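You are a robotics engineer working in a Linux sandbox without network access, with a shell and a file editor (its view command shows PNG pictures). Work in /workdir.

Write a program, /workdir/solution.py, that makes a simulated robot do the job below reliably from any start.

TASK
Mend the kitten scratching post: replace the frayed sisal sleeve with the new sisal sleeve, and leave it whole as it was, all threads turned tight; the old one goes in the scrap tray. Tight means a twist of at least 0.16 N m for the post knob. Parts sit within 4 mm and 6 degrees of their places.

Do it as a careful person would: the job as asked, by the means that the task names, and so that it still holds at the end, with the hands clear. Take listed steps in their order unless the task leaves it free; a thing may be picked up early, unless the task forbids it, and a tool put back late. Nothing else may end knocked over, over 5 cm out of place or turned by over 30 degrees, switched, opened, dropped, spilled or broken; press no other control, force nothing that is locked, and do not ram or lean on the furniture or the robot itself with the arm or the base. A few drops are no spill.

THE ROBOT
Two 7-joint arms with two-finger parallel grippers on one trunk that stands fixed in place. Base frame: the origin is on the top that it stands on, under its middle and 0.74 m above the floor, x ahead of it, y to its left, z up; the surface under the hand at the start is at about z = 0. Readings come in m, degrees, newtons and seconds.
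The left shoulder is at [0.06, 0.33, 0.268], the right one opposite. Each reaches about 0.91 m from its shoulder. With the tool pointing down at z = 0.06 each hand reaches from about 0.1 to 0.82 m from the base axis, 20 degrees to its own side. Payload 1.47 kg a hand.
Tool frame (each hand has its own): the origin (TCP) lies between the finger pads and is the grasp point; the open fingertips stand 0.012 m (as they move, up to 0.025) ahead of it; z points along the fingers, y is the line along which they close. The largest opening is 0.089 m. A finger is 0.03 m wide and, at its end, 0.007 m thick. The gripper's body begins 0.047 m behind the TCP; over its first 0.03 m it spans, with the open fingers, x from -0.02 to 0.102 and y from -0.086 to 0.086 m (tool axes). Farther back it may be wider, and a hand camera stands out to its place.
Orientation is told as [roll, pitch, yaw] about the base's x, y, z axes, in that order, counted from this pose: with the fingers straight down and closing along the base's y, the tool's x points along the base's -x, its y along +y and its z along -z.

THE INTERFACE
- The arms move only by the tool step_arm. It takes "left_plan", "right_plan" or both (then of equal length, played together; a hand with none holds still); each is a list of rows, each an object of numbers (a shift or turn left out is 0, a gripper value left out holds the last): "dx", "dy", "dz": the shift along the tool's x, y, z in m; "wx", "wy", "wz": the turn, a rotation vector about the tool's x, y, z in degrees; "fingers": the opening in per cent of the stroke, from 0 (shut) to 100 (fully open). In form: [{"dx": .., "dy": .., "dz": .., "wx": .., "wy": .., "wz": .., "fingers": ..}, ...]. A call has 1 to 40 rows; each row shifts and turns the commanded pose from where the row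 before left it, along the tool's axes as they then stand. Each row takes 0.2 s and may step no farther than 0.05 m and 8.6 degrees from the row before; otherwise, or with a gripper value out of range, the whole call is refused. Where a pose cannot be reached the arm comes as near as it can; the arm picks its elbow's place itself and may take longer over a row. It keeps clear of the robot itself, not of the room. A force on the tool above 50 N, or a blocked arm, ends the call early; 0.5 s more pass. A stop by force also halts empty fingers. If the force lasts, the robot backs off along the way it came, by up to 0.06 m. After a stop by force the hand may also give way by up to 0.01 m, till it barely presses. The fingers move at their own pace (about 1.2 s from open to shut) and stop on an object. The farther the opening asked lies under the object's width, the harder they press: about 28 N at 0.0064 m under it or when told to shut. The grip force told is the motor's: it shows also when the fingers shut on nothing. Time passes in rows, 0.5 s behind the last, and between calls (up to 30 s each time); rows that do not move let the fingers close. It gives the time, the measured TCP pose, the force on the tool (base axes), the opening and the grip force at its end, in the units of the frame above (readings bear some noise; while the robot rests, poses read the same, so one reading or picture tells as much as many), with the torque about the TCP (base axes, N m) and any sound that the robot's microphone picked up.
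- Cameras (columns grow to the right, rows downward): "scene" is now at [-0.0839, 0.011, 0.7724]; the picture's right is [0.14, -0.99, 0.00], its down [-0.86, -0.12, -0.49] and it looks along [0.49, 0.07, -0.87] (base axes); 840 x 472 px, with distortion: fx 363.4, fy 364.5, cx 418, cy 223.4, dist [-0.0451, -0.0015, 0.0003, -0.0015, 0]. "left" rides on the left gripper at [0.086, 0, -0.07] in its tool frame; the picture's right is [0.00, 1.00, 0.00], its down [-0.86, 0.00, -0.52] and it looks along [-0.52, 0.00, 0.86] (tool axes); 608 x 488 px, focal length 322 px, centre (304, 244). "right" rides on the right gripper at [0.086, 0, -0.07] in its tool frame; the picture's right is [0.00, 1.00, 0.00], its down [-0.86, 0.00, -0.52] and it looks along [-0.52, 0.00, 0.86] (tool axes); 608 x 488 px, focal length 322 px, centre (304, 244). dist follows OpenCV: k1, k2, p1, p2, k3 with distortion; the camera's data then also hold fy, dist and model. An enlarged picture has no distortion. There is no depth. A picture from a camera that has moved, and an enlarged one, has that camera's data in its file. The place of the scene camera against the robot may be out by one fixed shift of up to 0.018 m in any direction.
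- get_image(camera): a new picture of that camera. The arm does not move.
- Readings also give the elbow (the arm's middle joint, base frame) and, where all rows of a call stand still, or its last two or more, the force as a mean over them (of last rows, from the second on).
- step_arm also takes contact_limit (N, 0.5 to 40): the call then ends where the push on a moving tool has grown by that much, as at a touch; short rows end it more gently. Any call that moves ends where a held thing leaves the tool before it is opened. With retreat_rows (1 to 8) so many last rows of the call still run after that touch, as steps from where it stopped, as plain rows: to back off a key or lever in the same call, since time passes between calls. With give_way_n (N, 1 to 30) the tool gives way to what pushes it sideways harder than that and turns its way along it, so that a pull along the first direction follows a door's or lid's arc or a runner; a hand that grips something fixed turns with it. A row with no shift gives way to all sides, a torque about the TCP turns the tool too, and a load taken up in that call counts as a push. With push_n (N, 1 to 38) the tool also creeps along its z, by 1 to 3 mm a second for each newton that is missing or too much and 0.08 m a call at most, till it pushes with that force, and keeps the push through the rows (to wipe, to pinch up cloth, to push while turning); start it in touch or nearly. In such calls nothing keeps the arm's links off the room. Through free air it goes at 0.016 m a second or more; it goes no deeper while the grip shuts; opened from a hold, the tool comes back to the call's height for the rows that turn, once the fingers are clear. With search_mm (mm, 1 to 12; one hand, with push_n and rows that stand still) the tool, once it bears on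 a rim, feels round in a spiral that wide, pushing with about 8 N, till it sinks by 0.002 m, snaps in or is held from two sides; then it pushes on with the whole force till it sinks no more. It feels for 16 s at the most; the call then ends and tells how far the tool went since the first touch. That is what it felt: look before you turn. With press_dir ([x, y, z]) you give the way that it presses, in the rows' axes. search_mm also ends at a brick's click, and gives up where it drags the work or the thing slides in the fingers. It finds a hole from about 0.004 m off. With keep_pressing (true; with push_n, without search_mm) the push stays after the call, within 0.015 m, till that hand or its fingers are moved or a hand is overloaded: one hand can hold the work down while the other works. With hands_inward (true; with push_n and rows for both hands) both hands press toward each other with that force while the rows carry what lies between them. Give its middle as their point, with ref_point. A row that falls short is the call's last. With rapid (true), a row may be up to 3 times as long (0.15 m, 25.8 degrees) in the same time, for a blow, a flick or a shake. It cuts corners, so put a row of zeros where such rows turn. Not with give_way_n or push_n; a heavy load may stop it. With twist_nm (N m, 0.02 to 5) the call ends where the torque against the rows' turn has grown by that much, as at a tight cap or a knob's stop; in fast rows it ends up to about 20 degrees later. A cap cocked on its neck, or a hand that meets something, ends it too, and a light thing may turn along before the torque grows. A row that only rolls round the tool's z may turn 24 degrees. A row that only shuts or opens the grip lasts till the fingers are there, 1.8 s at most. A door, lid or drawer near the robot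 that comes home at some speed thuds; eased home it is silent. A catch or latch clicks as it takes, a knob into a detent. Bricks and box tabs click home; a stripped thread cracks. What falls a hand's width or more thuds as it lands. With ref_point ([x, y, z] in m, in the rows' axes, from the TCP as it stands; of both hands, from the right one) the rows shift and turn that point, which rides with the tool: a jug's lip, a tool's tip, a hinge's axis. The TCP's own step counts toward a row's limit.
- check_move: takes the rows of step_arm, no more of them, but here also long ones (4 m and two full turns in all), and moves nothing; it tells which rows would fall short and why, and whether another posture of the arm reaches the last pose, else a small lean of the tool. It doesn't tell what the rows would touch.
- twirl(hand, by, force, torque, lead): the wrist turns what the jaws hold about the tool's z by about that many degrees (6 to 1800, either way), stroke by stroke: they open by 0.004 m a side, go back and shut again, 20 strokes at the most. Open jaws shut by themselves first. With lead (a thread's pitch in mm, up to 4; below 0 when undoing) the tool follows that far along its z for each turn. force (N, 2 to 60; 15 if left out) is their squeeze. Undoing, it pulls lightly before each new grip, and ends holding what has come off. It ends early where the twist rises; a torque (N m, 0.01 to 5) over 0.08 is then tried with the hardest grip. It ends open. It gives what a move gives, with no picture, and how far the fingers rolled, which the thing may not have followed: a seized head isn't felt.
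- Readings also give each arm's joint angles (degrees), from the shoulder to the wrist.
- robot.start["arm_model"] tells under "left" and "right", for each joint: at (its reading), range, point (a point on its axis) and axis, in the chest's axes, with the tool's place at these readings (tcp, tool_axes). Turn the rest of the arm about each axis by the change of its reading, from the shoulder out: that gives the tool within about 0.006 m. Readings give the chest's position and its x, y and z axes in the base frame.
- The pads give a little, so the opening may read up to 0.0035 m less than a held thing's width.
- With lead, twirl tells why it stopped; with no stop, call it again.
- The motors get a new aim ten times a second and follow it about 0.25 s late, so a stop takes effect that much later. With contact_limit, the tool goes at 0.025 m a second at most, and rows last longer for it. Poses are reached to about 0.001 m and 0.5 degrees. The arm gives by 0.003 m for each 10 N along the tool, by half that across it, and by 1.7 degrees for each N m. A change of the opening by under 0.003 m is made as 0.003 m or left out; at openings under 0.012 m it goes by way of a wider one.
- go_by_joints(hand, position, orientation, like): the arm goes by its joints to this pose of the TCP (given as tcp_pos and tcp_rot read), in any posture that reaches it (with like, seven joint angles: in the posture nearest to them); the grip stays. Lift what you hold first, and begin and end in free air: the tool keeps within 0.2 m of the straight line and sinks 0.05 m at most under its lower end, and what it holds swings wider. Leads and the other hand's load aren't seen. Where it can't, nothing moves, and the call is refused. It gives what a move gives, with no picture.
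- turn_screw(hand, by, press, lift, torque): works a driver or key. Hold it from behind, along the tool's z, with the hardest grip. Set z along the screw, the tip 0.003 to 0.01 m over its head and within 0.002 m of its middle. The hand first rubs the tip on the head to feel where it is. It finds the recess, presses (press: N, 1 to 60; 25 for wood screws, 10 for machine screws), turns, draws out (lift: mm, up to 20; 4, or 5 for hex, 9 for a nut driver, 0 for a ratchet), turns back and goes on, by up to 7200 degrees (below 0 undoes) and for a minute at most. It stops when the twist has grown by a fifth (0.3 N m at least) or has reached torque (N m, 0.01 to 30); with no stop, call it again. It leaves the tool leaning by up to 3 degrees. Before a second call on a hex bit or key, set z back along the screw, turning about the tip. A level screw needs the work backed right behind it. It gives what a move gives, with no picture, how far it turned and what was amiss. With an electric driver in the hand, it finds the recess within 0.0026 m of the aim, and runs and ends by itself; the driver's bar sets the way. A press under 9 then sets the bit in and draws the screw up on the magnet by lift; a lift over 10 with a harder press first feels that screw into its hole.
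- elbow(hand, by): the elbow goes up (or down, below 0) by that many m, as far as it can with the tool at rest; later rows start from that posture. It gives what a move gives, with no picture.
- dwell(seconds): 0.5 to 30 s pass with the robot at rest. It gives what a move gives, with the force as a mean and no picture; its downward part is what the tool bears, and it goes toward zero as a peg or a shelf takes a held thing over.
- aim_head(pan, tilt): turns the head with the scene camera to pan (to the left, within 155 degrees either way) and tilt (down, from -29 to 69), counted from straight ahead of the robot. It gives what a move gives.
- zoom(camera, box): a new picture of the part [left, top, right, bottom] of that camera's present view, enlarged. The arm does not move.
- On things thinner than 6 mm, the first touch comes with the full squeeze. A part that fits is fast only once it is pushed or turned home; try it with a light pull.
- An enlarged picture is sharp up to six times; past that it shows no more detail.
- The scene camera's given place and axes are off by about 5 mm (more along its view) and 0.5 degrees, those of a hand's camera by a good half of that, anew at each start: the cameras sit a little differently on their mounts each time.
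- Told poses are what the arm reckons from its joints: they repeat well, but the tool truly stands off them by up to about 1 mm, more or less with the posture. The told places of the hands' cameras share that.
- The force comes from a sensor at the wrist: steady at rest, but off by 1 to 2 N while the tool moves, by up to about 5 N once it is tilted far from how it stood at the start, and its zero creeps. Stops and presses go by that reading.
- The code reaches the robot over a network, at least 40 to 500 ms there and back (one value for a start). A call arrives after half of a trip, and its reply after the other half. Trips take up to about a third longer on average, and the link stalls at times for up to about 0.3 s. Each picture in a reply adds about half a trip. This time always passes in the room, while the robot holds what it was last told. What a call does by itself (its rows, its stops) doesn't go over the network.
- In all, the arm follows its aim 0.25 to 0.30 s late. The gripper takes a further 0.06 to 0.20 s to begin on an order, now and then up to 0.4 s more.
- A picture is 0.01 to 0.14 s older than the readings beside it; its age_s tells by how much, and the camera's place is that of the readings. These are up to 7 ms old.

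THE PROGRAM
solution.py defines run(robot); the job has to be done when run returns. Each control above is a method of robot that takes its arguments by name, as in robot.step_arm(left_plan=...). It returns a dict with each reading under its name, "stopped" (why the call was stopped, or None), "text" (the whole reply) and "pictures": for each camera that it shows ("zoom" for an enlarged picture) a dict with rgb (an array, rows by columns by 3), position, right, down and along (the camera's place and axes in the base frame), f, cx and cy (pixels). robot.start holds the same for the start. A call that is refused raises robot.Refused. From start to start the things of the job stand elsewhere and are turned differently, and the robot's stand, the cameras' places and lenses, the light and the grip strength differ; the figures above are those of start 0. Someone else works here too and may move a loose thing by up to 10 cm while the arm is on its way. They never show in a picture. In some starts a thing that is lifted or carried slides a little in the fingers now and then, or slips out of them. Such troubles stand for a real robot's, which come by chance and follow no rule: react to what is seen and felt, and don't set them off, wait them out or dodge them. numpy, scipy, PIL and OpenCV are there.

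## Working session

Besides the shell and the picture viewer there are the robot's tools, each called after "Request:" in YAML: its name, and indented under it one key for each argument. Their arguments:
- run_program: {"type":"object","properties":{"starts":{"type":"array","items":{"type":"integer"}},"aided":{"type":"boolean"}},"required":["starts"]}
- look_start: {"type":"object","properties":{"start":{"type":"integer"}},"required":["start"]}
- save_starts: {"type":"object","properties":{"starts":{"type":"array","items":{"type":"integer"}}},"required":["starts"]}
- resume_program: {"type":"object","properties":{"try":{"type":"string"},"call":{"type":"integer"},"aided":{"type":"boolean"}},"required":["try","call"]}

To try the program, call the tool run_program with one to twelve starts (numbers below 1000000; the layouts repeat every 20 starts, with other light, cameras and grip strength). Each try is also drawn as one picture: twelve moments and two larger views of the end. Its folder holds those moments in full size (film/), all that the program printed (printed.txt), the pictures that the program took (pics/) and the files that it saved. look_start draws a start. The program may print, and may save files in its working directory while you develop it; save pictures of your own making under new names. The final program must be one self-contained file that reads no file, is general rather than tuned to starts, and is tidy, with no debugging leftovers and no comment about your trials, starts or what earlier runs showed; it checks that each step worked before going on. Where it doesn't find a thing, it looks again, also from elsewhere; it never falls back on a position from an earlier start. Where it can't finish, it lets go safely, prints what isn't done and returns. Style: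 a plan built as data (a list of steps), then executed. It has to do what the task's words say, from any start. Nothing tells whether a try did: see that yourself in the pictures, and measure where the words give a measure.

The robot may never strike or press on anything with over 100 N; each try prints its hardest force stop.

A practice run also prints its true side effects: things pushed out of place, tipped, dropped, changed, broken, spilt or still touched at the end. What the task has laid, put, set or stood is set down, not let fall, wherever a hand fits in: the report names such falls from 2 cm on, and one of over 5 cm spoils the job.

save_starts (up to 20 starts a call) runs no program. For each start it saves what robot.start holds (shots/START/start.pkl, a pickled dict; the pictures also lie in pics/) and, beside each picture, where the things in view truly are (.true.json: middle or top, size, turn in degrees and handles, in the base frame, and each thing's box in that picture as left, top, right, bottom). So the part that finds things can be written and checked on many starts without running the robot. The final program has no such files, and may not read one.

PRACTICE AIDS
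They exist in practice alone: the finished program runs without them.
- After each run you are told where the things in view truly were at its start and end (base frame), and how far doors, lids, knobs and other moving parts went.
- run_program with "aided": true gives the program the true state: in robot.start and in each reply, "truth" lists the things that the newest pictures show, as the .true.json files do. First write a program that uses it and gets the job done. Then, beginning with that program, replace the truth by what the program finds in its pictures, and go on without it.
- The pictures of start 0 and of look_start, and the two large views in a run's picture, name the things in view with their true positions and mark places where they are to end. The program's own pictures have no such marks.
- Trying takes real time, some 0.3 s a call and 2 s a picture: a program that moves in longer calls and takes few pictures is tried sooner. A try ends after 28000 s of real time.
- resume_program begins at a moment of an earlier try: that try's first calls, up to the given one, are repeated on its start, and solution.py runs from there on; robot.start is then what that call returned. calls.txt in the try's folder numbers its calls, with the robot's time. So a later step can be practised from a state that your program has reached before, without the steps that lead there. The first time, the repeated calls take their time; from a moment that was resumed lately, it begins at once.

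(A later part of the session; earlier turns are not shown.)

```bash
cd /workdir; cat src/1_head.py src/2_arm.py
```

```text
"""Mend the kitten scratching post: swap its frayed sisal sleeve for the new one.

The post is a loose foot with a rod. On the rod sit, from below, the sleeve, an oak ring, a brush ring
and a toy arm; a knob on a threaded stud holds them. PLAN, at the end of this file, lists the steps.

Lengths are in metres and angles in degrees. A tool pose is [x, y, z, yaw, lean]: at lean 0 the fingers
point down, and above 0 they point toward the heading yaw, with the hand's camera beneath them.
"""
from dataclasses import dataclass
from itertools import cycle

import cv2
import numpy as np
from scipy.optimize import least_squares
from scipy.spatial.transform import Rotation

# --------------------------------------------------------------------------------------------- things

ROD_RADIUS, ROD_TOP, STUD_TOP = 0.011, 0.242, 0.257
THREAD_PITCH_MM, THREAD_LENGTH = 1.25, 0.007
TIGHT_NM, LOOSEN_NM = 0.25, 0.6
STROKE = 0.089
TOUCH_N, SEAT_N, GIVE_WAY_N = 4.5, 9.0, 2.0

# Colours, as the ranges of log brightness, log(red / green) and log(blue / green).
RED = ((0, 9), (0.52, 9), (-9, 9))
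TEAL = ((0, 9), (-9, -0.25), (-0.27, 9))
GREEN_OR_GREY = ((0, 9), (-0.5, 0.15), (-9, 9))
GREY = ((4.1, 9), (-0.12, 0.2), (-0.26, 9))
WHITE = ((4.5, 9), (-0.12, 0.25), (-0.34, 9))
BLACK = ((0, 4.75), (-0.12, 0.24), (-0.42, 9))
BROWN = ((0, 5.2), (0.1, 0.5), (-0.49, -0.22))
WOOD = ((0, 9), (0.11, 0.55), (-9, -0.14))
STRAW = ((4.1, 9), (0.08, 0.42), (-9, -0.37))


@dataclass(frozen=True)
class Slab:
    """A thing with a rectangular ground plan. Its place is the middle of its top."""
    name: str
    colour: tuple
    half: tuple         # half its length and width
    corner: float       # radius of its corners
    top: float


@dataclass(frozen=True)
class Part:
    """A part of the post. Its place is the middle of its round body."""
    name: str
    colour: tuple
    width: float        # between the jaws
    radius: float       # of its rims
    bore: float = 0.0   # radius of its hole
    bevel: float = 0.0  # how far the rims lie back from its ends
    height: float = 0.0
    seat: float = 0.0   # z of its underside on the post
    grip: float = 0.0   # distance of the grasp point from its middle
    lean: float = 0.0   # of the hand that holds it upright


BOARD = Slab("board", GREEN_OR_GREY, (0.272, 0.097), 0.018, 0.01)
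FOOT = Slab("post's foot", GREY, (0.0903, 0.0903), 0.02, 0.032)
TRAY = Slab("scrap tray", RED, (0.092, 0.069), 0.012, 0.042)
LEAFLET = Slab("leaflet", WHITE, (0.211, 0.0965), 0.0, 0.265)
TRAY_FLOOR = 0.014
LEAFLET_RIDGE = 0.056   # how far behind its middle the leaflet's top edge stands
LEAFLET_HEM = 0.005     # z of its bottom edge

KNOB = Part("post knob", BLACK, 0.036, 0.0184, 0.0, 0.0033, 0.028, 0.243, 0.015)
TOY = Part("toy arm", RED, 0.046, 0.0234, 0.012, 0.0005, 0.015, 0.228, 0.018)
BRUSH = Part("brush ring", TEAL, 0.051, 0.0222, 0.0116, 0.0008, 0.03, 0.198, 0.012)
OAK = Part("oak ring", WOOD, 0.055, 0.0294, 0.0116, 0.0018, 0.016, 0.182, 0.0205)
OLD = Part("frayed sleeve", BROWN, 0.052, 0.028, 0.0115, 0.0005, 0.15, 0.032, 0.05, 65.0)
NEW = Part("new sleeve", STRAW, 0.052, 0.028, 0.0115, 0.0005, 0.15, 0.032, 0.05, 50.0)
BALL = Part("toy ball", RED, 0.028, 0.014)
TOY_BALLS = np.array([[0.0662, 0, 0.0185], [-0.0662, 0, 0.0185]])
TOY_LENGTH, TOY_BAR_WIDTH = 0.16, 0.022
TOY_ON_SIDE = 121.0     # its tilt when it lies on both balls and the rim of its hub


class Trouble(Exception):
    """Something did not go as it should."""


class Slipped(Trouble):
    """The held part has left the fingers."""


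class NoWay(Trouble):
    """There is no clear route to a pose."""


# ------------------------------------------------------------------------------------------- geometry

def wrap(angle, period=360.0):
    """The angle brought to within half a period of zero."""
    return (angle + period / 2) % period - period / 2


def heading(yaw):
    yaw = np.radians(yaw)
    return np.stack([np.cos(yaw), np.sin(yaw)], -1)


def bearing(vector):
    return np.degrees(np.arctan2(vector[..., 1], vector[..., 0]))


def norm(vectors):
    return np.linalg.norm(vectors, axis=-1)


def unit(vectors):
    return vectors / np.maximum(norm(vectors), 1e-12)[..., None]


def grid(*values):
    """Rows with every combination of the values."""
    return np.stack(np.meshgrid(*values, indexing="ij"), -1).reshape(-1, len(values))


def pose(xy, z, yaw, lean=0.0):
    return np.array([xy[0], xy[1], z, yaw, lean], float)


def at_height(tool_pose, z):
    return pose(tool_pose, z, *tool_pose[3:])


def raised(tool_pose, by):
    return at_height(tool_pose, tool_pose[2] + by)


def tool_axes(yaw, lean):
    """The tool's axes, as columns in the base frame."""
    yaw, lean = np.broadcast_arrays(np.radians(yaw), np.radians(lean))
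    cy, sy, cl, sl = np.cos(yaw), np.sin(yaw), np.cos(lean), np.sin(lean)
    columns = [[-cl * cy, -cl * sy, -sl], [-sy, cy, 0 * cy], [sl * cy, sl * sy, -cl]]
    return np.stack([np.stack(column, -1) for column in columns], -1)


@dataclass(frozen=True, eq=False)
class Place:
    """A point with axes (as columns), or an array of such."""
    centre: np.ndarray
    axes: np.ndarray

    @classmethod
    def at(cls, xy, z, yaw=0.0, roll=0.0):
        """Rolled about its own x, which points along the heading yaw."""
        x, y, z, yaw, roll = np.broadcast_arrays(*np.asarray(xy, float).T, z, yaw, roll)
        turn = Rotation.from_euler("xz", np.stack([roll, yaw], -1), degrees=True)
        return cls(np.stack([x, y, z], -1), turn.as_matrix())

    @property
    def xy(self):
        return self.centre[..., :2]

    @property
    def z(self):
        return self.centre[..., 2]

    @property
    def axis(self):
        return self.axes[..., 2]

    @property
    def yaw(self):
        return bearing(self.axes[..., 0])

    @property
    def tilt(self):
        return np.degrees(np.arccos(np.clip(self.axis[..., 2], -1, 1)))

    def __getitem__(self, index):
        return Place(self.centre[index], self.axes[index])

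    def __matmul__(self, other):
        return Place(self.centre + (self.axes @ other.centre[..., None])[..., 0], self.axes @ other.axes)

    def inverse(self):
        return Place(-self.axes.T @ self.centre, self.axes.T)

    def points(self, local):
        return self.centre[..., None, :] + local @ np.swapaxes(self.axes, -1, -2)

    def balls(self, local):
        """Balls [x, y, z, radius] given in these axes."""
        return np.column_stack([self.points(local[:, :3]), local[:, 3]])


def half_height(part, axis):
    """How far the part's round body reaches under its middle, with its axis pointing this way."""
    return abs(axis[..., 2]) * part.height / 2 + norm(axis[..., :2]) * part.width / 2


def part_balls(part):
    """Balls [x, y, z, radius] that cover the part, in its own axes."""
    if part is TOY:
        ends = np.vstack([TOY_BALLS, TOY_BALLS * [1, 0, 0], TOY_BALLS * [0.6, 0, 0]])
        return np.vstack([np.insert(ends, 3, BALL.radius + 0.001, 1), [0, 0, 0, part.radius]])
    spread = max(part.height / 2 - 0.023, 0)
    return grid([0], [0], np.linspace(-spread, spread, 1 + int(spread / 0.015)), [part.width / 2 + 0.004])


def corners(slab, place):
    return place.points(np.array([[1, 1, 0], [-1, 1, 0], [-1, -1, 0], [1, -1, 0]]) * [*slab.half, 0])


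def block(xy, top, half=(0.0, 0.0), yaw=0.0, radius=0.0):
    """An upright obstacle on the table: a rectangle grown by a radius."""
    return [xy[0], xy[1], *heading(yaw), *half, radius, top]


def blocks_of(thing, place):
    """Blocks that cover the thing."""
    if isinstance(thing, Part):
        return [block((x, y), z + radius, radius=radius) for x, y, z, radius in place.balls(part_balls(thing))]
    if thing is TRAY:
        ends = corners(TRAY, place)
        return [block((a + b) / 2, TRAY.top, (norm(a - b) / 2, 0), bearing(a - b), 0.003)
                for a, b in zip(ends, np.roll(ends, 1, 0))]
    if thing is LEAFLET:
        return [block(place.xy + 0.075 * step * heading(place.yaw + 90), LEAFLET.top * (step + 0.1),
                      np.subtract(LEAFLET.half, (0, 0.075 * step)), place.yaw) for step in np.arange(10) / 10]
    return [block(place.xy, thing.top, thing.half, place.yaw)]


def outside(points, blocks):
    """How far each point lies outside the ground plan of each block (below 0: inside)."""
    x, y, cos, sin, half_u, half_v, radius, _ = np.asarray(blocks).T
    dx, dy = points[..., 0, None] - x, points[..., 1, None] - y
    u, v = abs(dx * cos + dy * sin) - half_u, abs(dy * cos - dx * sin) - half_v
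    return np.hypot(np.maximum(u, 0), np.maximum(v, 0)) + np.minimum(np.maximum(u, v), 0) - radius


def clearance(points, blocks):
    """The distance of each point from the nearest block."""
    aside, above = outside(points, blocks), points[..., 2, None] - np.asarray(blocks)[:, 7]
    gap = np.hypot(np.maximum(aside, 0), np.maximum(above, 0)) + np.minimum(np.maximum(aside, above), 0)
    return gap.min(-1)


# ----------------------------------------------------------------------------------------------- arms

class Link:
    """The robot and its latest readings."""

    def __init__(self, robot):
        self.robot, self.now = robot, robot.start

    def call(self, name, **arguments):
        try:
            reply = getattr(self.robot, name)(**arguments)
        except self.robot.Refused as refusal:
            raise Trouble(f"{name} was refused: {refusal}") from refusal
        if "left_tcp_pos" in reply:
            self.now = reply
        return reply


def finger_balls(opening):
    """Balls [x, y, z, radius] in the tool frame that cover the fingers and the palm."""
    side = opening / 2 + 0.004
    finger = np.array([[0.006, side, 0.013, 0.006], [-0.006, side, 0.013, 0.006], [0, side + 0.003, -0.012, 0.014],
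                       [0, side + 0.014, -0.05, 0.022]])
    return np.vstack([finger, finger * [1, -1, 1, 1], [0, 0, -0.068, 0.021]])


class Arm:
    """One arm: its kinematics, the rehearsal of routes, and checked moves."""

    # Balls in the tool frame that cover the hand behind its fingers, with the camera.
    HAND = np.array([[0, 0.045, -0.09, 0.03], [0, -0.045, -0.09, 0.03], [0, 0, -0.118, 0.04], [0, 0, -0.16, 0.045],
                     [0, 0, -0.205, 0.045], [0, 0, -0.25, 0.05], [0.092, 0, -0.08, 0.026], [0.06, 0, -0.11, 0.018]])
    LINK_RADIUS = 0.07
    FULL_STRETCH = 0.645    # from shoulder to wrist
    # The least x and z of a route's middle stretch, and the share of the way before and after that stretch.
    DETOURS = [(-1, 0, 0.3), (-1, 0.2, 0), (-1, 0.33, 0), (-1, 0.42, 0), (0.25, 0.33, 0.3), (0.3, 0.45, 0.2)]

    def __init__(self, link, side):
        self.link, self.side = link, side
        model, chest = link.robot.start["arm_model"][side], np.array(link.now["chest position"])
        self.zero, self.limits = np.radians(model["at"]), np.radians(model["range"])
        self.limits[5, 0] = np.radians(4)   # a straight wrist can't follow a route
        self.points, self.axes = np.array(model["point"]) + chest, unit(np.array(model["axis"]))
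        self.home = Place(np.array(model["tcp"]) + chest, np.array(model["tool_axes"]).T)
        self.shoulder = self.points[0, :2]
        self.aim = self.tool

    def reading(self, name):
        return np.array(self.link.now[f"{self.side}_{name}"], float)

    @property
    def joints(self):
        return np.radians(self.reading("joint angles"))[None]

    @property
    def tool(self):
        """The tool's place as it is read."""
        turn = Rotation.from_euler("xyz", self.reading("tcp_rot"), degrees=True).as_matrix()
        return Place(self.reading("tcp_pos"), turn @ np.diag([-1.0, 1.0, -1.0]))

    @property
    def pose(self):
        """The pose that the arm was last told to hold."""
        yaw = bearing(self.aim.axes[:, 1]) - 90
        lean = np.degrees(np.arctan2(self.aim.axis[:2] @ heading(yaw), -self.aim.axis[2]))
        rolled = -np.sign(self.axes[6] @ self.home.axis) * self.reading("joint angles")[6]
        expected = self.easy_yaw(self.aim.xy) + rolled
        return pose(self.aim.xy, self.aim.z, expected + wrap(yaw - expected), lean)

    def easy_yaw(self, xy):
        """The yaw at which the wrist is in the middle of its range over this place."""
        return bearing(np.asarray(xy)[..., :2] - self.shoulder) + 180

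    def unwound(self, poses):
        """The poses with their yaw counted so that the wrist need not pass its stop."""
        poses = np.array(poses, float)
        easy = self.easy_yaw(poses)
        poses[..., 3] = easy + wrap(poses[..., 3] - easy)
        return poses

    def forward(self, joints):
        """Points and axes of the joints, and the tool's place, for rows of joint angles."""
        turn, shift = np.tile(np.eye(3), (len(joints), 1, 1)), np.zeros((len(joints), 3))
        points, axes = [], []
        for point, axis, angles in zip(self.points, self.axes, (joints - self.zero).T):
            points.append(turn @ point + shift)
            axes.append(turn @ axis)
            turn = turn @ Rotation.from_rotvec(angles[:, None] * axis).as_matrix()
            shift = points[-1] - turn @ point
        return np.stack(points, 1), np.stack(axes, 1), Place(shift, turn) @ self.home

    def balls(self, joints, front):
        """Centres and radii of the front balls (fingers and load), then of balls that cover hand and forearm."""
        points, _, tool = self.forward(joints)
        hand = np.vstack([front, self.HAND])
        share = np.linspace(0, 1, 5)[:, None]
        forearm = points[:, None, 5] * (1 - share) + points[:, None, 3] * share
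        return np.concatenate([tool.points(hand[:, :3]), forearm], 1), np.r_[hand[:, 3], [self.LINK_RADIUS] * 5]

    def body(self):
        """Balls that cover the whole arm as it stands."""
        centres, radii = self.balls(self.joints, finger_balls(self.reading("width")))
        points = self.forward(self.joints)[0][0]
        upper = np.vstack([np.linspace([*self.shoulder, 0.05], points[1], 5), np.linspace(points[1], points[3], 6)])
        return np.vstack([np.column_stack([centres[0], radii]), np.insert(upper, 3, self.LINK_RADIUS, 1), [*points[1], 0.09]])

    def follow(self, joints, poses):
        """The least change of the joints that brings the tool to nearby poses, and how far that stretches the arm."""
        wanted = tool_axes(poses[:, 3], poses[:, 4])
        for _ in range(3):
            points, axes, tool = self.forward(joints)
            askew = Rotation.from_matrix(wanted @ tool.axes.transpose(0, 2, 1)).as_rotvec()
            error = np.hstack([poses[:, :3] - tool.centre, askew])
            effect = np.concatenate([np.cross(axes, tool.centre[:, None] - points), axes], 2)
            damped = effect.transpose(0, 2, 1) @ effect + 1e-3 * np.eye(6)
            joints = joints + np.clip(effect @ np.linalg.solve(damped, error[..., None]), -0.5, 0.5)[..., 0]
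        return joints, np.where(norm(error[:, :3]) < 0.02, norm(points[:, 5] - points[:, 1]), self.FULL_STRETCH)

    def rehearse(self, routes, front, blocks, other=None):
        """A cost for each route, by its nearness to obstacles and joint stops; infinite where it can't be taken.

        On an upright leg the front balls may come near the table and whatever stands right beneath the tool.
        """
        routes, blocks = self.unwound(routes), np.array(blocks)
        joints, start = np.tile(self.joints, (len(routes), 1)), np.tile(self.pose, (len(routes), 1))
        others = other.body() if other else None
        gaps, margins, length = [], [], 0
        for end in routes.transpose(1, 0, 2):
            upright = norm((end - start)[:, :2]) < 0.02
            beside = blocks[(outside(end[upright], blocks) > 0.005).all(0)]
            steps = int(np.max(abs(end - start) / [0.025, 0.025, 0.03, 15, 15])) + 1
            for share in np.linspace(0, 1, steps + 1)[1:]:
                joints, stretch = self.follow(joints, start + share * (end - start))
                centres, radii = self.balls(joints, front)
                gap = np.minimum(clearance(centres, blocks), centres[..., 2])
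                if gaps:
                    gap[upright, :len(front)] = clearance(centres[upright, :len(front)], beside)
                if other:
                    gap = np.minimum(gap, (norm(centres[:, :, None] - others[:, :3]) - others[:, 3]).min(-1))
                gaps.append(gap - radii)
                to_stops = np.degrees(np.minimum(joints - self.limits[:, 0], self.limits[:, 1] - joints))
                margins.append(np.column_stack([to_stops, 500 * (self.FULL_STRETCH - stretch)]))
            length = length + norm((end - start) / [1, 1, 1, 600, 600])
            start = end
        gap, margin = np.min(gaps[1:], 0), np.min(margins, 0)
        cost = np.exp(-gap / 0.015).sum(1) + 3 * np.exp(-np.maximum(margin, 0) / 20).sum(1) + 0.6 * length
        possible = (gap > np.minimum(0.002, gaps[0] - 0.002)).all(1) & (margin > np.minimum(4, margins[0] - 1)).all(1)
        return np.where(possible, cost, np.inf)

    def routes(self, goals, rise):
        """Ways to each goal that end with a descent by rise: direct, or by a stretch that is higher and farther out."""
        here, routes = self.pose, []
        for goal in self.unwound(goals):
            entry = raised(goal, rise)
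            for least_x, least_z, inset in self.DETOURS:
                middle = np.array([here + inset * (entry - here), entry + inset * (here - entry)])
                middle[:, [0, 2]] = np.maximum(middle[:, [0, 2]], [least_x, least_z])
                routes.append([here, *middle, entry, goal])
        return np.array(routes)

    def rows(self, poses):
        """The rows that lead from the commanded pose through these poses."""
        rows, before = [], self.aim
        for target in poses:
            after = Place(target[:3], tool_axes(*target[3:]))
            step = before.inverse() @ after
            numbers = np.r_[step.centre, Rotation.from_matrix(step.axes).as_rotvec(degrees=True)]
            rows.append(dict(zip(("dx", "dy", "dz", "wx", "wy", "wz"), numbers.tolist())))
            before = after
        return rows

    def path(self, route, stride, turn, ease):
        """Poses along the route, at most a stride and a turn apart; with ease, each leg starts and ends slowly."""
        poses, start = [], self.pose
        for end in self.unwound(route):
            if norm(end[:2] - start[:2]) < 0.05 and abs(wrap(end[3] - start[3])) < 30:
                end[3] = start[3] + wrap(end[3] - start[3])
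            length = max(norm(end[:3] - start[:3]) / stride, norm(end[3:] - start[3:]) / turn, 0.1)
            ramp = [1 / 3, 2 / 3] if ease and length > 2 else [1 / 2] if ease and length > 0.5 else []
            paces = np.array(ramp + [1] * int(np.ceil(length - len(ramp))) + ramp[::-1])
            poses += [start + share * (end - start) for share in np.cumsum(paces) / paces.sum()]
            start = end
        return poses

    def can_take(self, route):
        """Whether the robot itself finds the route within its reach."""
        rows = self.rows(self.path(route, 0.2, 60, ease=False))
        try:
            return "would fall short" not in self.link.call("check_move", **{f"{self.side}_plan": rows})["text"]
        except Trouble:
            return False

    def act(self, name, **arguments):
        """A call after which the commanded pose is known only from the readings; gives why it stopped."""
        stopped = self.link.call(name, **arguments)["stopped"] or ""
        self.aim = self.tool
        return stopped

    def move(self, *route, speed=0.2, opening=None, touch=None, give_way=None):
        """Go through the route. With touch (N), end at a contact and tell whether there was one."""
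        poses = self.path(route, 0.2 * speed, 8.0, ease=touch is None)
        options = {name: force for name, force in (("contact_limit", touch), ("give_way_n", give_way)) if force}
        for first in range(0, len(poses), 40):
            batch, start = poses[first:first + 40], self.aim
            rows = self.rows(batch)
            if opening is not None:
                rows[0]["fingers"] = min(100.0, 100 * opening / STROKE)
            stopped = self.act("step_arm", **{f"{self.side}_plan": rows}, **options)
            if "left the tool" in stopped:
                raise Slipped("the part has left the fingers")
            if touch and "as was asked" in stopped:
                return True
            if stopped:
                raise Trouble(f"the {self.side} arm {stopped}")
            if not give_way:
                self.arrive(Place(batch[-1][:3], tool_axes(*batch[-1][3:])), norm(batch[-1][:3] - start.centre))
        return False

    def arrive(self, wanted, way):
        """Check that the tool is where it was sent; only what exceeds the arm's slack counts as a change of aim."""
        off, askew = self.tool.centre - wanted.centre, Rotation.from_matrix(wanted.axes.T @ self.tool.axes).as_rotvec()
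        if norm(off) > 0.004 + 0.01 * way or norm(askew) > np.radians(2):
            raise Trouble(f"the {self.side} arm fell short of its pose")
        share = max(0.25, 1 - 0.0006 / max(norm(off), 0.0006))
        self.aim = Place(wanted.centre + share * off, wanted.axes @ Rotation.from_rotvec(0.25 * askew).as_matrix())

    @property
    def twisted(self):
        """Whether the upper arm or the forearm has rolled round toward its stop."""
        return abs(self.reading("joint angles")[[2, 4]]).max() > 110

    def untwist(self):
        """Take the plainest posture for the present pose, which has to be in free air."""
        angles = self.reading("joint angles")
        plain = [wrap(angles[0] + angles[2]), 0.0, 0.0, 90.0, 0.0, 90.0, 0.0]
        self.act("go_by_joints", hand=self.side, position=self.reading("tcp_pos").tolist(),
                 orientation=self.reading("tcp_rot").tolist(), like=np.array(plain).tolist())

    def fingers(self, opening):
        """Drive the jaws to this opening."""
        rows = [{"fingers": min(100.0, 100 * opening / STROKE)}]
        if self.link.call("step_arm", **{f"{self.side}_plan": rows})["stopped"]:
            self.aim = self.tool
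```

```bash
cd /workdir; cat src/3_vision.py
```

```text
# --------------------------------------------------------------------------------------------- vision

RANDOM = np.random.default_rng(0)
FINE, FINEST = 0.0013, 0.0006    # how closely outlines are held against edges
UNMOVED = Place(np.zeros(3), np.eye(3))
NO_BALLS = np.zeros((0, 4))


def nudge(numbers):
    """A place made of a shift and a rotation vector."""
    return Place(numbers[..., :3], Rotation.from_rotvec(numbers[..., 3:], degrees=True).as_matrix())


def sample(image, pixels):
    """The image's values at rows of pixel positions; zero outside it."""
    return cv2.remap(image, np.clip(pixels, -9, 2000).astype(np.float32), None, cv2.INTER_LINEAR)


class View:
    """A picture with its camera, its edges and colours, and what stands in its way."""

    def __init__(self, name, picture, mounts, robot_balls):
        self.name, self.mounts, self.robot_balls = name, mounts, robot_balls
        self.told = Place(np.array(picture["position"]), np.column_stack([picture[key] for key in ("right", "down", "along")]))
        self.focal = np.array([picture["f"], picture.get("fy") or picture["f"]])
        self.middle = np.array([picture["cx"], picture["cy"]]) - 0.5
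        rgb = np.asarray(picture["rgb"], np.float32)
        if picture.get("dist") is not None:
            lens = np.vstack([np.column_stack([np.diag(self.focal), self.middle]), [0, 0, 1]])
            maps = cv2.initUndistortRectifyMap(lens, np.array(picture["dist"], float), None, lens, rgb.shape[1::-1], cv2.CV_32F)
            rgb = cv2.remap(rgb, *maps, cv2.INTER_LINEAR, borderMode=cv2.BORDER_REPLICATE)
        red, green, blue = np.moveaxis(np.log(rgb + 10), 2, 0)
        self.tones = np.dstack([(red + green + blue) / 3, red - green, blue - green])
        self.edge_maps = {}
        self.hide(NO_BALLS)

    @property
    def camera(self):
        return self.told @ self.mounts.get(self.name, UNMOVED)

    def project(self, points):
        """Pixel positions and depths."""
        camera = self.camera
        local = (points - camera.centre) @ camera.axes
        return self.middle + self.focal * local[..., :2] / np.maximum(local[..., 2:], 1e-4), local[..., 2]

    def hide(self, balls):
        """Take all that lies behind the robot or these balls as unseen."""
        balls = np.vstack([self.robot_balls, balls])
        self.depth = np.full(self.tones.shape[:2], 9.0, np.float32)
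        rims, depths = self.project(ball_rims(balls[:, :3], balls[:, 3], self.camera.centre))
        for index in np.argsort(-depths.mean(1)):
            if depths[index].min() > 0.005:
                cv2.fillConvexPoly(self.depth, np.round(rims[index]).astype(np.int32), float(depths[index].mean()))

    def sees(self, pixels, depths):
        return sample(self.depth, np.round(pixels)) > np.maximum(depths, 0.01)

    def edge_map(self, level):
        """At 1 / 2 ** level of the size: on edges, a unit vector at twice the angle of their normal."""
        if level not in self.edge_maps:
            tones = self.tones * np.float32([1.0, 1.5, 1.0])
            for _ in range(level):
                tones = cv2.pyrDown(tones)
            tones = cv2.GaussianBlur(tones, (0, 0), 0.5 if level else 1.0)
            across, down = (cv2.Sobel(tones, -1, *order, scale=1 / 8) for order in ((1, 0), (0, 1)))
            power = (across ** 2 + down ** 2).sum(2)
            doubled = np.dstack([(across ** 2 - down ** 2).sum(2), 2 * (across * down).sum(2)])
            self.edge_maps[level] = doubled / (cv2.dilate(power, np.ones((3, 3)), iterations=2) + 0.025 ** 2)[..., None]
        return self.edge_maps[level]

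    def edges_at(self, pixels, depths, tolerance):
        """The edges at rows of pixel positions, in a picture whose pixels span about the tolerance."""
        level = int(np.clip(np.round(np.log2(self.focal[0] * tolerance / max(np.median(depths[0]), 0.05))), 0, 3))
        return sample(self.edge_map(level), pixels / 2 ** level)

    def edges_along(self, lines, tolerance):
        """For each segment of these lines: how well an edge follows it (-1 to 1), whether it is in view, and its
        direction as a complex number of twice the angle."""
        pixels, depths = self.project(lines)
        middles, directions = (pixels[:, 1:] + pixels[:, :-1]) / 2, (unit(np.diff(pixels, axis=1)) @ [1, 1j]) ** 2
        edges = self.edges_at(middles, depths.T, tolerance)
        fits = -edges[..., 0] * directions.real - edges[..., 1] * directions.imag
        return fits, self.sees(middles, depths[:, 1:]), directions

    def colour_at(self, points, colour):
        """For rows of points, how well the colour is shown there (0 to 1) and whether they are in view."""
        pixels, depths = self.project(points)
        tones, (low, high) = sample(self.tones, pixels), np.float32(colour).T
        return np.clip(0.5 + np.minimum(tones - low, high - tones).min(2) / 0.1, 0, 1), self.sees(pixels, depths)


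def ring(radius, z, angles):
    """Points on a circle round the z axis."""
    return np.stack(np.broadcast_arrays(*np.moveaxis(radius * heading(angles), -1, 0), z), -1)


def ball_rims(centres, radii, eye, count=32):
    """The circles along which balls are seen against their background."""
    sight, radii = centres - eye, np.asarray(radii)[..., None]
    share = np.minimum((radii / norm(sight)[..., None]) ** 2, 1)
    across = unit(np.cross(sight, [0.6, 0.8, 0.1]))
    plane = np.stack([across, np.cross(unit(sight), across)], -2) * (radii * np.sqrt(1 - share))[..., None]
    return (centres - share * sight)[..., None, :] + heading(np.linspace(0, 360, count + 1)) @ plane


def barrel_outline(part, places, eye):
    """The rim and the bore of a round body's near end, and the line round its flanks and far end."""
    sight = eye - places.centre
    along = (sight * places.axis).sum(1, keepdims=True)
    axis, out = places.axis * np.sign(along), sight - along * places.axis
    facing = Place(places.centre, np.stack([unit(out), np.cross(axis, unit(out)), axis], -1))
    widest = max(part.radius, part.width / 2)
    flank = np.degrees(np.arccos(widest / np.maximum(norm(out), widest)))[:, None]
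    end, angles = part.height / 2 - part.bevel, np.linspace(-180, 180, 21)
    end_shows = np.clip(8 * (abs(along) - end) / norm(sight)[:, None], 0, 1)
    side = np.linspace(end, -end, 2 + int(part.height / 0.012))[:-1]
    far = ring(widest, np.r_[side, [-end] * 9, side[::-1]], flank * np.r_[0 * side - 1, np.linspace(-1, 1, 9), 0 * side + 1])
    return [(facing.points(ring(part.radius, end, angles)), np.maximum(end_shows, abs(angles[1:] - 9) < flank)),
            (facing.points(ring(part.bore, end, angles)), end_shows * (part.bore > 0)),
            (facing.points(far), flank / 90)]


def toy_outline(places, eye):
    """The lines of the toy arm's hub and balls, and the edges of the bar between them."""
    lines = barrel_outline(TOY, places, eye)
    lines += [(ball_rims(ball, BALL.radius, eye), 1.0) for ball in np.moveaxis(places.points(TOY_BALLS), 1, 0)]
    sight = ((eye - places.centre)[:, None] @ places.axes)[:, 0, 1:]
    for y, z in grid([TOY_BAR_WIDTH / 2, -TOY_BAR_WIDTH / 2], [TOY.height / 2, -TOY.height / 2]):
        along = np.linspace(-0.052, 0.052, 15)
        shows = (sight * [y, z] > 0).any(1, keepdims=True) * (abs(along[1:] + along[:-1]) > 2 * TOY.radius)
        lines.append((places.points(grid(along, [y], [z])), 1.0 * shows))
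    return lines


def slab_points(slab, plan):
    """The points on the slab's upper face over these points of its ground plan."""
    if slab is LEAFLET:
        up = (plan[:, 1:] / slab.half[1] + 1) / 2
        return np.hstack([plan[:, :1], up * [LEAFLET_RIDGE, 0] + (up - 1) * [slab.half[1], slab.top - LEAFLET_HEM]])
    return np.insert(plan, 2, 0, 1)


def slab_outline(slab, places, eye):
    """The line round a slab's upper face and, for those on the board, the one round its base."""
    quarter, bend = np.divmod(np.arange(14), 3)
    bends = np.sign(heading(90 * quarter + 45)) * np.subtract(slab.half, slab.corner) + slab.corner * heading(90 * quarter + 45 * bend)
    plan = np.vstack([np.linspace(bends[i], bends[i + 1], 10 if bend[i] == 2 else 1, endpoint=False) for i in range(13)])
    top = places.points(slab_points(slab, plan))
    normal, sight = unit(np.cross(top[:, 12] - top[:, 0], top[:, 24] - top[:, 0])), unit(eye - top[:, 1:])
    lines = [(top, np.clip(2 * (normal[:, None] * sight).sum(2), 0, 1))]
    if slab in (FOOT, TRAY):
        outward = unit(np.cross(np.diff(top, axis=1), [0, 0, 1]))
        lines.append((top - [0, 0, slab.top - BOARD.top], np.clip(4 * (outward * sight).sum(2), 0, 1)))
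    return lines


def outline(thing, places, eye):
    """Lines along which the thing shows edges to the eye, for each of these places, with their weights."""
    if isinstance(thing, Slab):
        return slab_outline(thing, places, eye)
    if thing is BALL:
        return [(ball_rims(places.centre, BALL.radius, eye), 1.0)]
    return toy_outline(places, eye) if thing is TOY else barrel_outline(thing, places, eye)


def skin(thing):
    """Points of the thing, in its own axes, at which its colour shows from any side."""
    if isinstance(thing, Slab):
        return slab_points(thing, (np.arange(0.5, 24)[:, None] * [1 / 24, 0.382] % 1 - 0.5) * 1.9 * thing.half)
    if thing in (TOY, BALL):
        centres = TOY_BALLS if thing is TOY else np.zeros((1, 3))
        return np.vstack(centres[:, None] + 0.75 * BALL.radius * np.vstack([np.eye(3), -np.eye(3)]))
    return ring(0.75 * thing.radius, np.linspace(-0.9, 0.9, 12) * (thing.height / 2 - thing.bevel), np.arange(12) * 150)


def cover(thing):
    """Balls, in the thing's own axes, behind which nothing can be seen."""
    if thing is LEAFLET:
        return np.insert(slab_points(thing, grid(np.linspace(-0.9, 0.9, 11), np.linspace(-0.85, 0.85, 8)) * thing.half), 3, 0.028, 1)
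    return part_balls(thing) - [0, 0, 0, 0.002] if isinstance(thing, Part) else NO_BALLS


def matcher(thing, views):
    """A measure of how well the views show the thing at given places: about 0.5 where it is, about 0 elsewhere."""
    marks = skin(thing)
    beside = slab_points(LEAFLET, np.vstack([grid([-1.12, 1.12], [-0.9, -0.5]), grid(np.linspace(-0.9, 0.9, 6), [-1.2])])
                         * LEAFLET.half)

    def colour_share(points):
        fits, shows = np.concatenate([view.colour_at(points, thing.colour) for view in views], 2)
        return (shows * fits).sum(1) / (shows.sum(1) + 0.3)

    def outline_score(places, tolerance):
        scores = witnesses = 0
        for view in views:
            followed = seen = whole = followed_way = seen_way = 0
            for line, weight in outline(thing, places, view.camera.centre):
                fits, shows, directions = view.edges_along(line, tolerance)
                whole, shown = whole + np.broadcast_to(weight, shows.shape).sum(1), weight * shows
                seen, seen_way = seen + shown.sum(1), seen_way + (shown * directions).sum(1)
                followed, followed_way = followed + (shown * fits).sum(1), followed_way + (shown * fits * directions).sum(1)
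            one_sided = 0.85 * abs(followed_way - seen_way * followed / (seen + 1)) * isinstance(thing, Part)
            enough = np.maximum(32, 0.6 * whole)
            scores = scores + (followed - one_sided) / (np.maximum(seen, enough) + 4)
            witnesses = witnesses + np.minimum(seen / enough, 1)
        return scores / np.maximum(witnesses, (1 + len(views)) / 2)

    def measure(places, tolerance):
        coloured, scores = colour_share(places.points(marks)), np.zeros(len(places.z))
        if thing is LEAFLET:
            coloured *= 1 - colour_share(places.points(beside))
        if (coloured > 0.3).any():
            scores[coloured > 0.3] = outline_score(places[coloured > 0.3], tolerance)
        return (scores + 0.2) * coloured - 0.2

    return measure


def tracker(part, first_place, first_view, view):
    """A measure of how well, at given places, the view repeats the pattern that the part first showed: 1 at best."""
    angles, shares = np.arange(1200) * 137.5, np.linspace(-0.5, 0.5, 1200)
    on_end, ends = np.arange(1200) % 2 * (part.height < part.width), np.sign(shares) * part.height / 2
    points = np.where(on_end[:, None], ring(part.radius * abs(2 * shares[:, None]) ** 0.5, ends, angles),
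                      ring(part.radius - 0.001, shares * part.height, angles))
    normals = points * np.where(on_end[:, None], [0, 0, 1], [1, 1, 0])
    eye = (first_place.inverse() @ first_view.camera).centre
    points = points[(normals * (eye - points)).sum(1) > 0]
    if part is TOY:
        points = np.vstack([points, *ball_rims(TOY_BALLS, [BALL.radius] * 2, eye, 100)])
    pixels, depths = first_view.project(first_place[None].points(points))

    def measure(places, tolerance):
        pattern = first_view.edges_at(pixels, depths, tolerance) * first_view.sees(pixels, depths)[..., None]
        edges = view.edges_at(view.project(places.points(points))[0], depths, tolerance)
        return (edges * pattern).sum((1, 2)) / ((pattern ** 2).sum() + 1)

    return measure


def knob_as_seen(place, view):
    """The knob's place, turned over if need be: the end with the dark hole is its underside."""
    facing = unit(view.camera.centre - place.centre) @ place.axis
    circles = [ring(radius, np.sign(facing) * KNOB.height / 2, np.arange(0, 360, 30)) for radius in (0.0015, 0.008)]
    middle, round_it = np.median(sample(view.tones, view.project(place.points(np.array(circles)))[0])[..., 0], 1)
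    print('  hole %.2f facing %.2f' % (round_it - middle, facing))  # DEV
    if abs(facing) > 0.35 and (round_it - middle > 0.25) == (facing > 0):
        return place @ Place.at((0, 0), 0, roll=180)
    return place


def moved(place, numbers, axes=np.eye(3)):
    """The place shifted, and turned about its centre, by rows of six numbers that count along these axes."""
    change = nudge(numbers)
    return Place(place.centre + change.centre @ axes.T, axes @ change.axes @ axes.T @ place.axes)


def refine(measure, place, freedom, axes=np.eye(3), finest=FINE):
    """The best place near this one and its score, by drawing ever closer lots. Freedom is their first spread."""
    mean, factor = np.zeros(6), np.eye(6)
    for tolerance in [*np.geomspace(1.5 * np.median(freedom[:3]), finest, 6), *[finest] * np.count_nonzero(freedom)]:
        lots = mean + np.vstack([0 * mean, RANDOM.standard_normal((200, 6)) @ factor.T])
        scores = measure(moved(place, lots * freedom, axes), tolerance) - 0.002 * lots ** 2 @ np.sign(freedom)
        best, weights = lots[np.argsort(-scores)[:25]], np.linspace(1, 0.1, 25) ** 2
        mean = np.average(best, 0, weights)
        factor = np.linalg.cholesky(np.cov(best.T, aweights=weights) + 0.1 * factor @ factor.T)
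    place = moved(place, mean * freedom, axes)
    return place, measure(place[None], finest)[0]


def best_of(finds):
    """Of pairs of a place and its score, the one that scores highest."""
    return max(finds, key=lambda find: find[1], default=(None, -1.0))


def locate(measure, guesses, freedom, axes=np.eye(3), finest=FINE):
    """The best place that grows from the most promising of these guesses, and its score."""
    def rate(places, tolerance):
        return np.concatenate([measure(places[i:i + 2000], tolerance) for i in range(0, len(places.z), 2000)])

    spread, count, finds = np.median(freedom[:3]), len(guesses.z), []
    guesses = guesses[np.repeat(np.argsort(-rate(guesses, 1.5 * spread))[:30 + count // 50], 30)]
    guesses = moved(guesses, RANDOM.standard_normal((len(guesses.z), 6)) * freedom, axes)
    scores = rate(guesses, max(0.7 * spread, finest))
    while len(finds) < min(3 + count // 10000, 8) and scores.max() > -1:
        guess = guesses[np.argmax(scores)]
        finds.append(refine(measure, guess, np.multiply(freedom, 0.6), axes, finest))
        scores[(norm(guesses.centre - guess.centre) < 3 * spread) & (guesses.axis @ guess.axis > 0.9)] = -1
    return best_of(finds)


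def around(place, reach, turns=(0,), step=0.005):
    """Guesses on the level of a place."""
    shifts = np.linspace(-reach, reach, 1 + 2 * round(reach / step))
    return moved(place, grid(shifts, shifts, [0], [0], [0], turns))


class Eyes:
    """The cameras, and how each sits off its told place."""

    def __init__(self, link, arms):
        self.link, self.arms, self.mounts = link, arms, {}
        self.glances = cycle(np.add(link.now["head pan, tilt"], [(0, -7), (0, 0), (25, -5), (-25, -5)]).tolist())
        self.wide = None

    def view(self, call, camera, **arguments):
        picture, = self.link.call(call, camera=camera, **arguments)["pictures"].values()
        return View(camera, picture, self.mounts, np.vstack([arm.body() for arm in self.arms]))

    def hand(self, arm):
        return self.view("get_image", arm.side)

    def scene(self):
        self.wide = self.view("get_image", "scene")
        return self.wide

    def glance(self):
        """A picture from the scene camera, each time with the head turned another way."""
        pan, tilt = next(self.glances)
        self.link.call("aim_head", pan=pan, tilt=tilt)
        return self.scene()

    def closer(self, point, radius):
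        """An enlarged picture from the scene camera."""
        pixel, depth = self.wide.project(point)
        size = np.array(self.wide.tones.shape[1::-1]) - 1
        half = min(self.wide.focal[0] * radius / max(depth, 0.1), size[1] / 2)
        pixel = np.clip(pixel, half, size - half)
        return self.view("zoom", "scene", box=[int(number) for number in (*(pixel - half), *(pixel + half))])

    def calibrate(self, post, sightings):
        """Find the post's place and the cameras' mounts that best agree with the sightings.

        A sighting is a view, a point in the post's axes, and where that view alone makes this point out to be.
        """
        names = sorted({view.name for view, _, _ in sightings})
        usual = np.ravel([[0.012 if name == "scene" else 0.004] * 3 + [0.3] * 3 for name in names])

        def unpack(numbers):
            place = Place.at(post.xy + 0.01 * numbers[:2], post.z, post.yaw + numbers[2])
            return place, dict(zip(names, map(nudge, (numbers[3:] * usual).reshape(-1, 6))))

        def misfits(numbers):
            place, mounts = unpack(numbers)
            rows = [numbers[3:]]
            for view, point, seen in sightings:
                ought = ((view.told @ mounts[view.name]).inverse() @ place).points(point)[0]
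                seen = view.camera.inverse().points(seen)[0]
                rows += [(ought / ought[2] - seen / seen[2])[:2] * view.focal / 0.7, [(norm(ought) / norm(seen) - 1) / 0.01]]
            return np.concatenate(rows)

        solved = least_squares(misfits, np.zeros(3 + len(usual)), loss="soft_l1")
        print('  calibrated', len(sightings), np.round(np.percentile(abs(solved.fun), [50, 85, 100]), 1), np.round(solved.x[3:] * usual, 4).tolist())  # DEV
        if np.percentile(abs(solved.fun), 85) > 4:
            raise Trouble("the pictures of the post disagree")
        post, mounts = unpack(solved.x)
        self.mounts.update(mounts)
        return post
```

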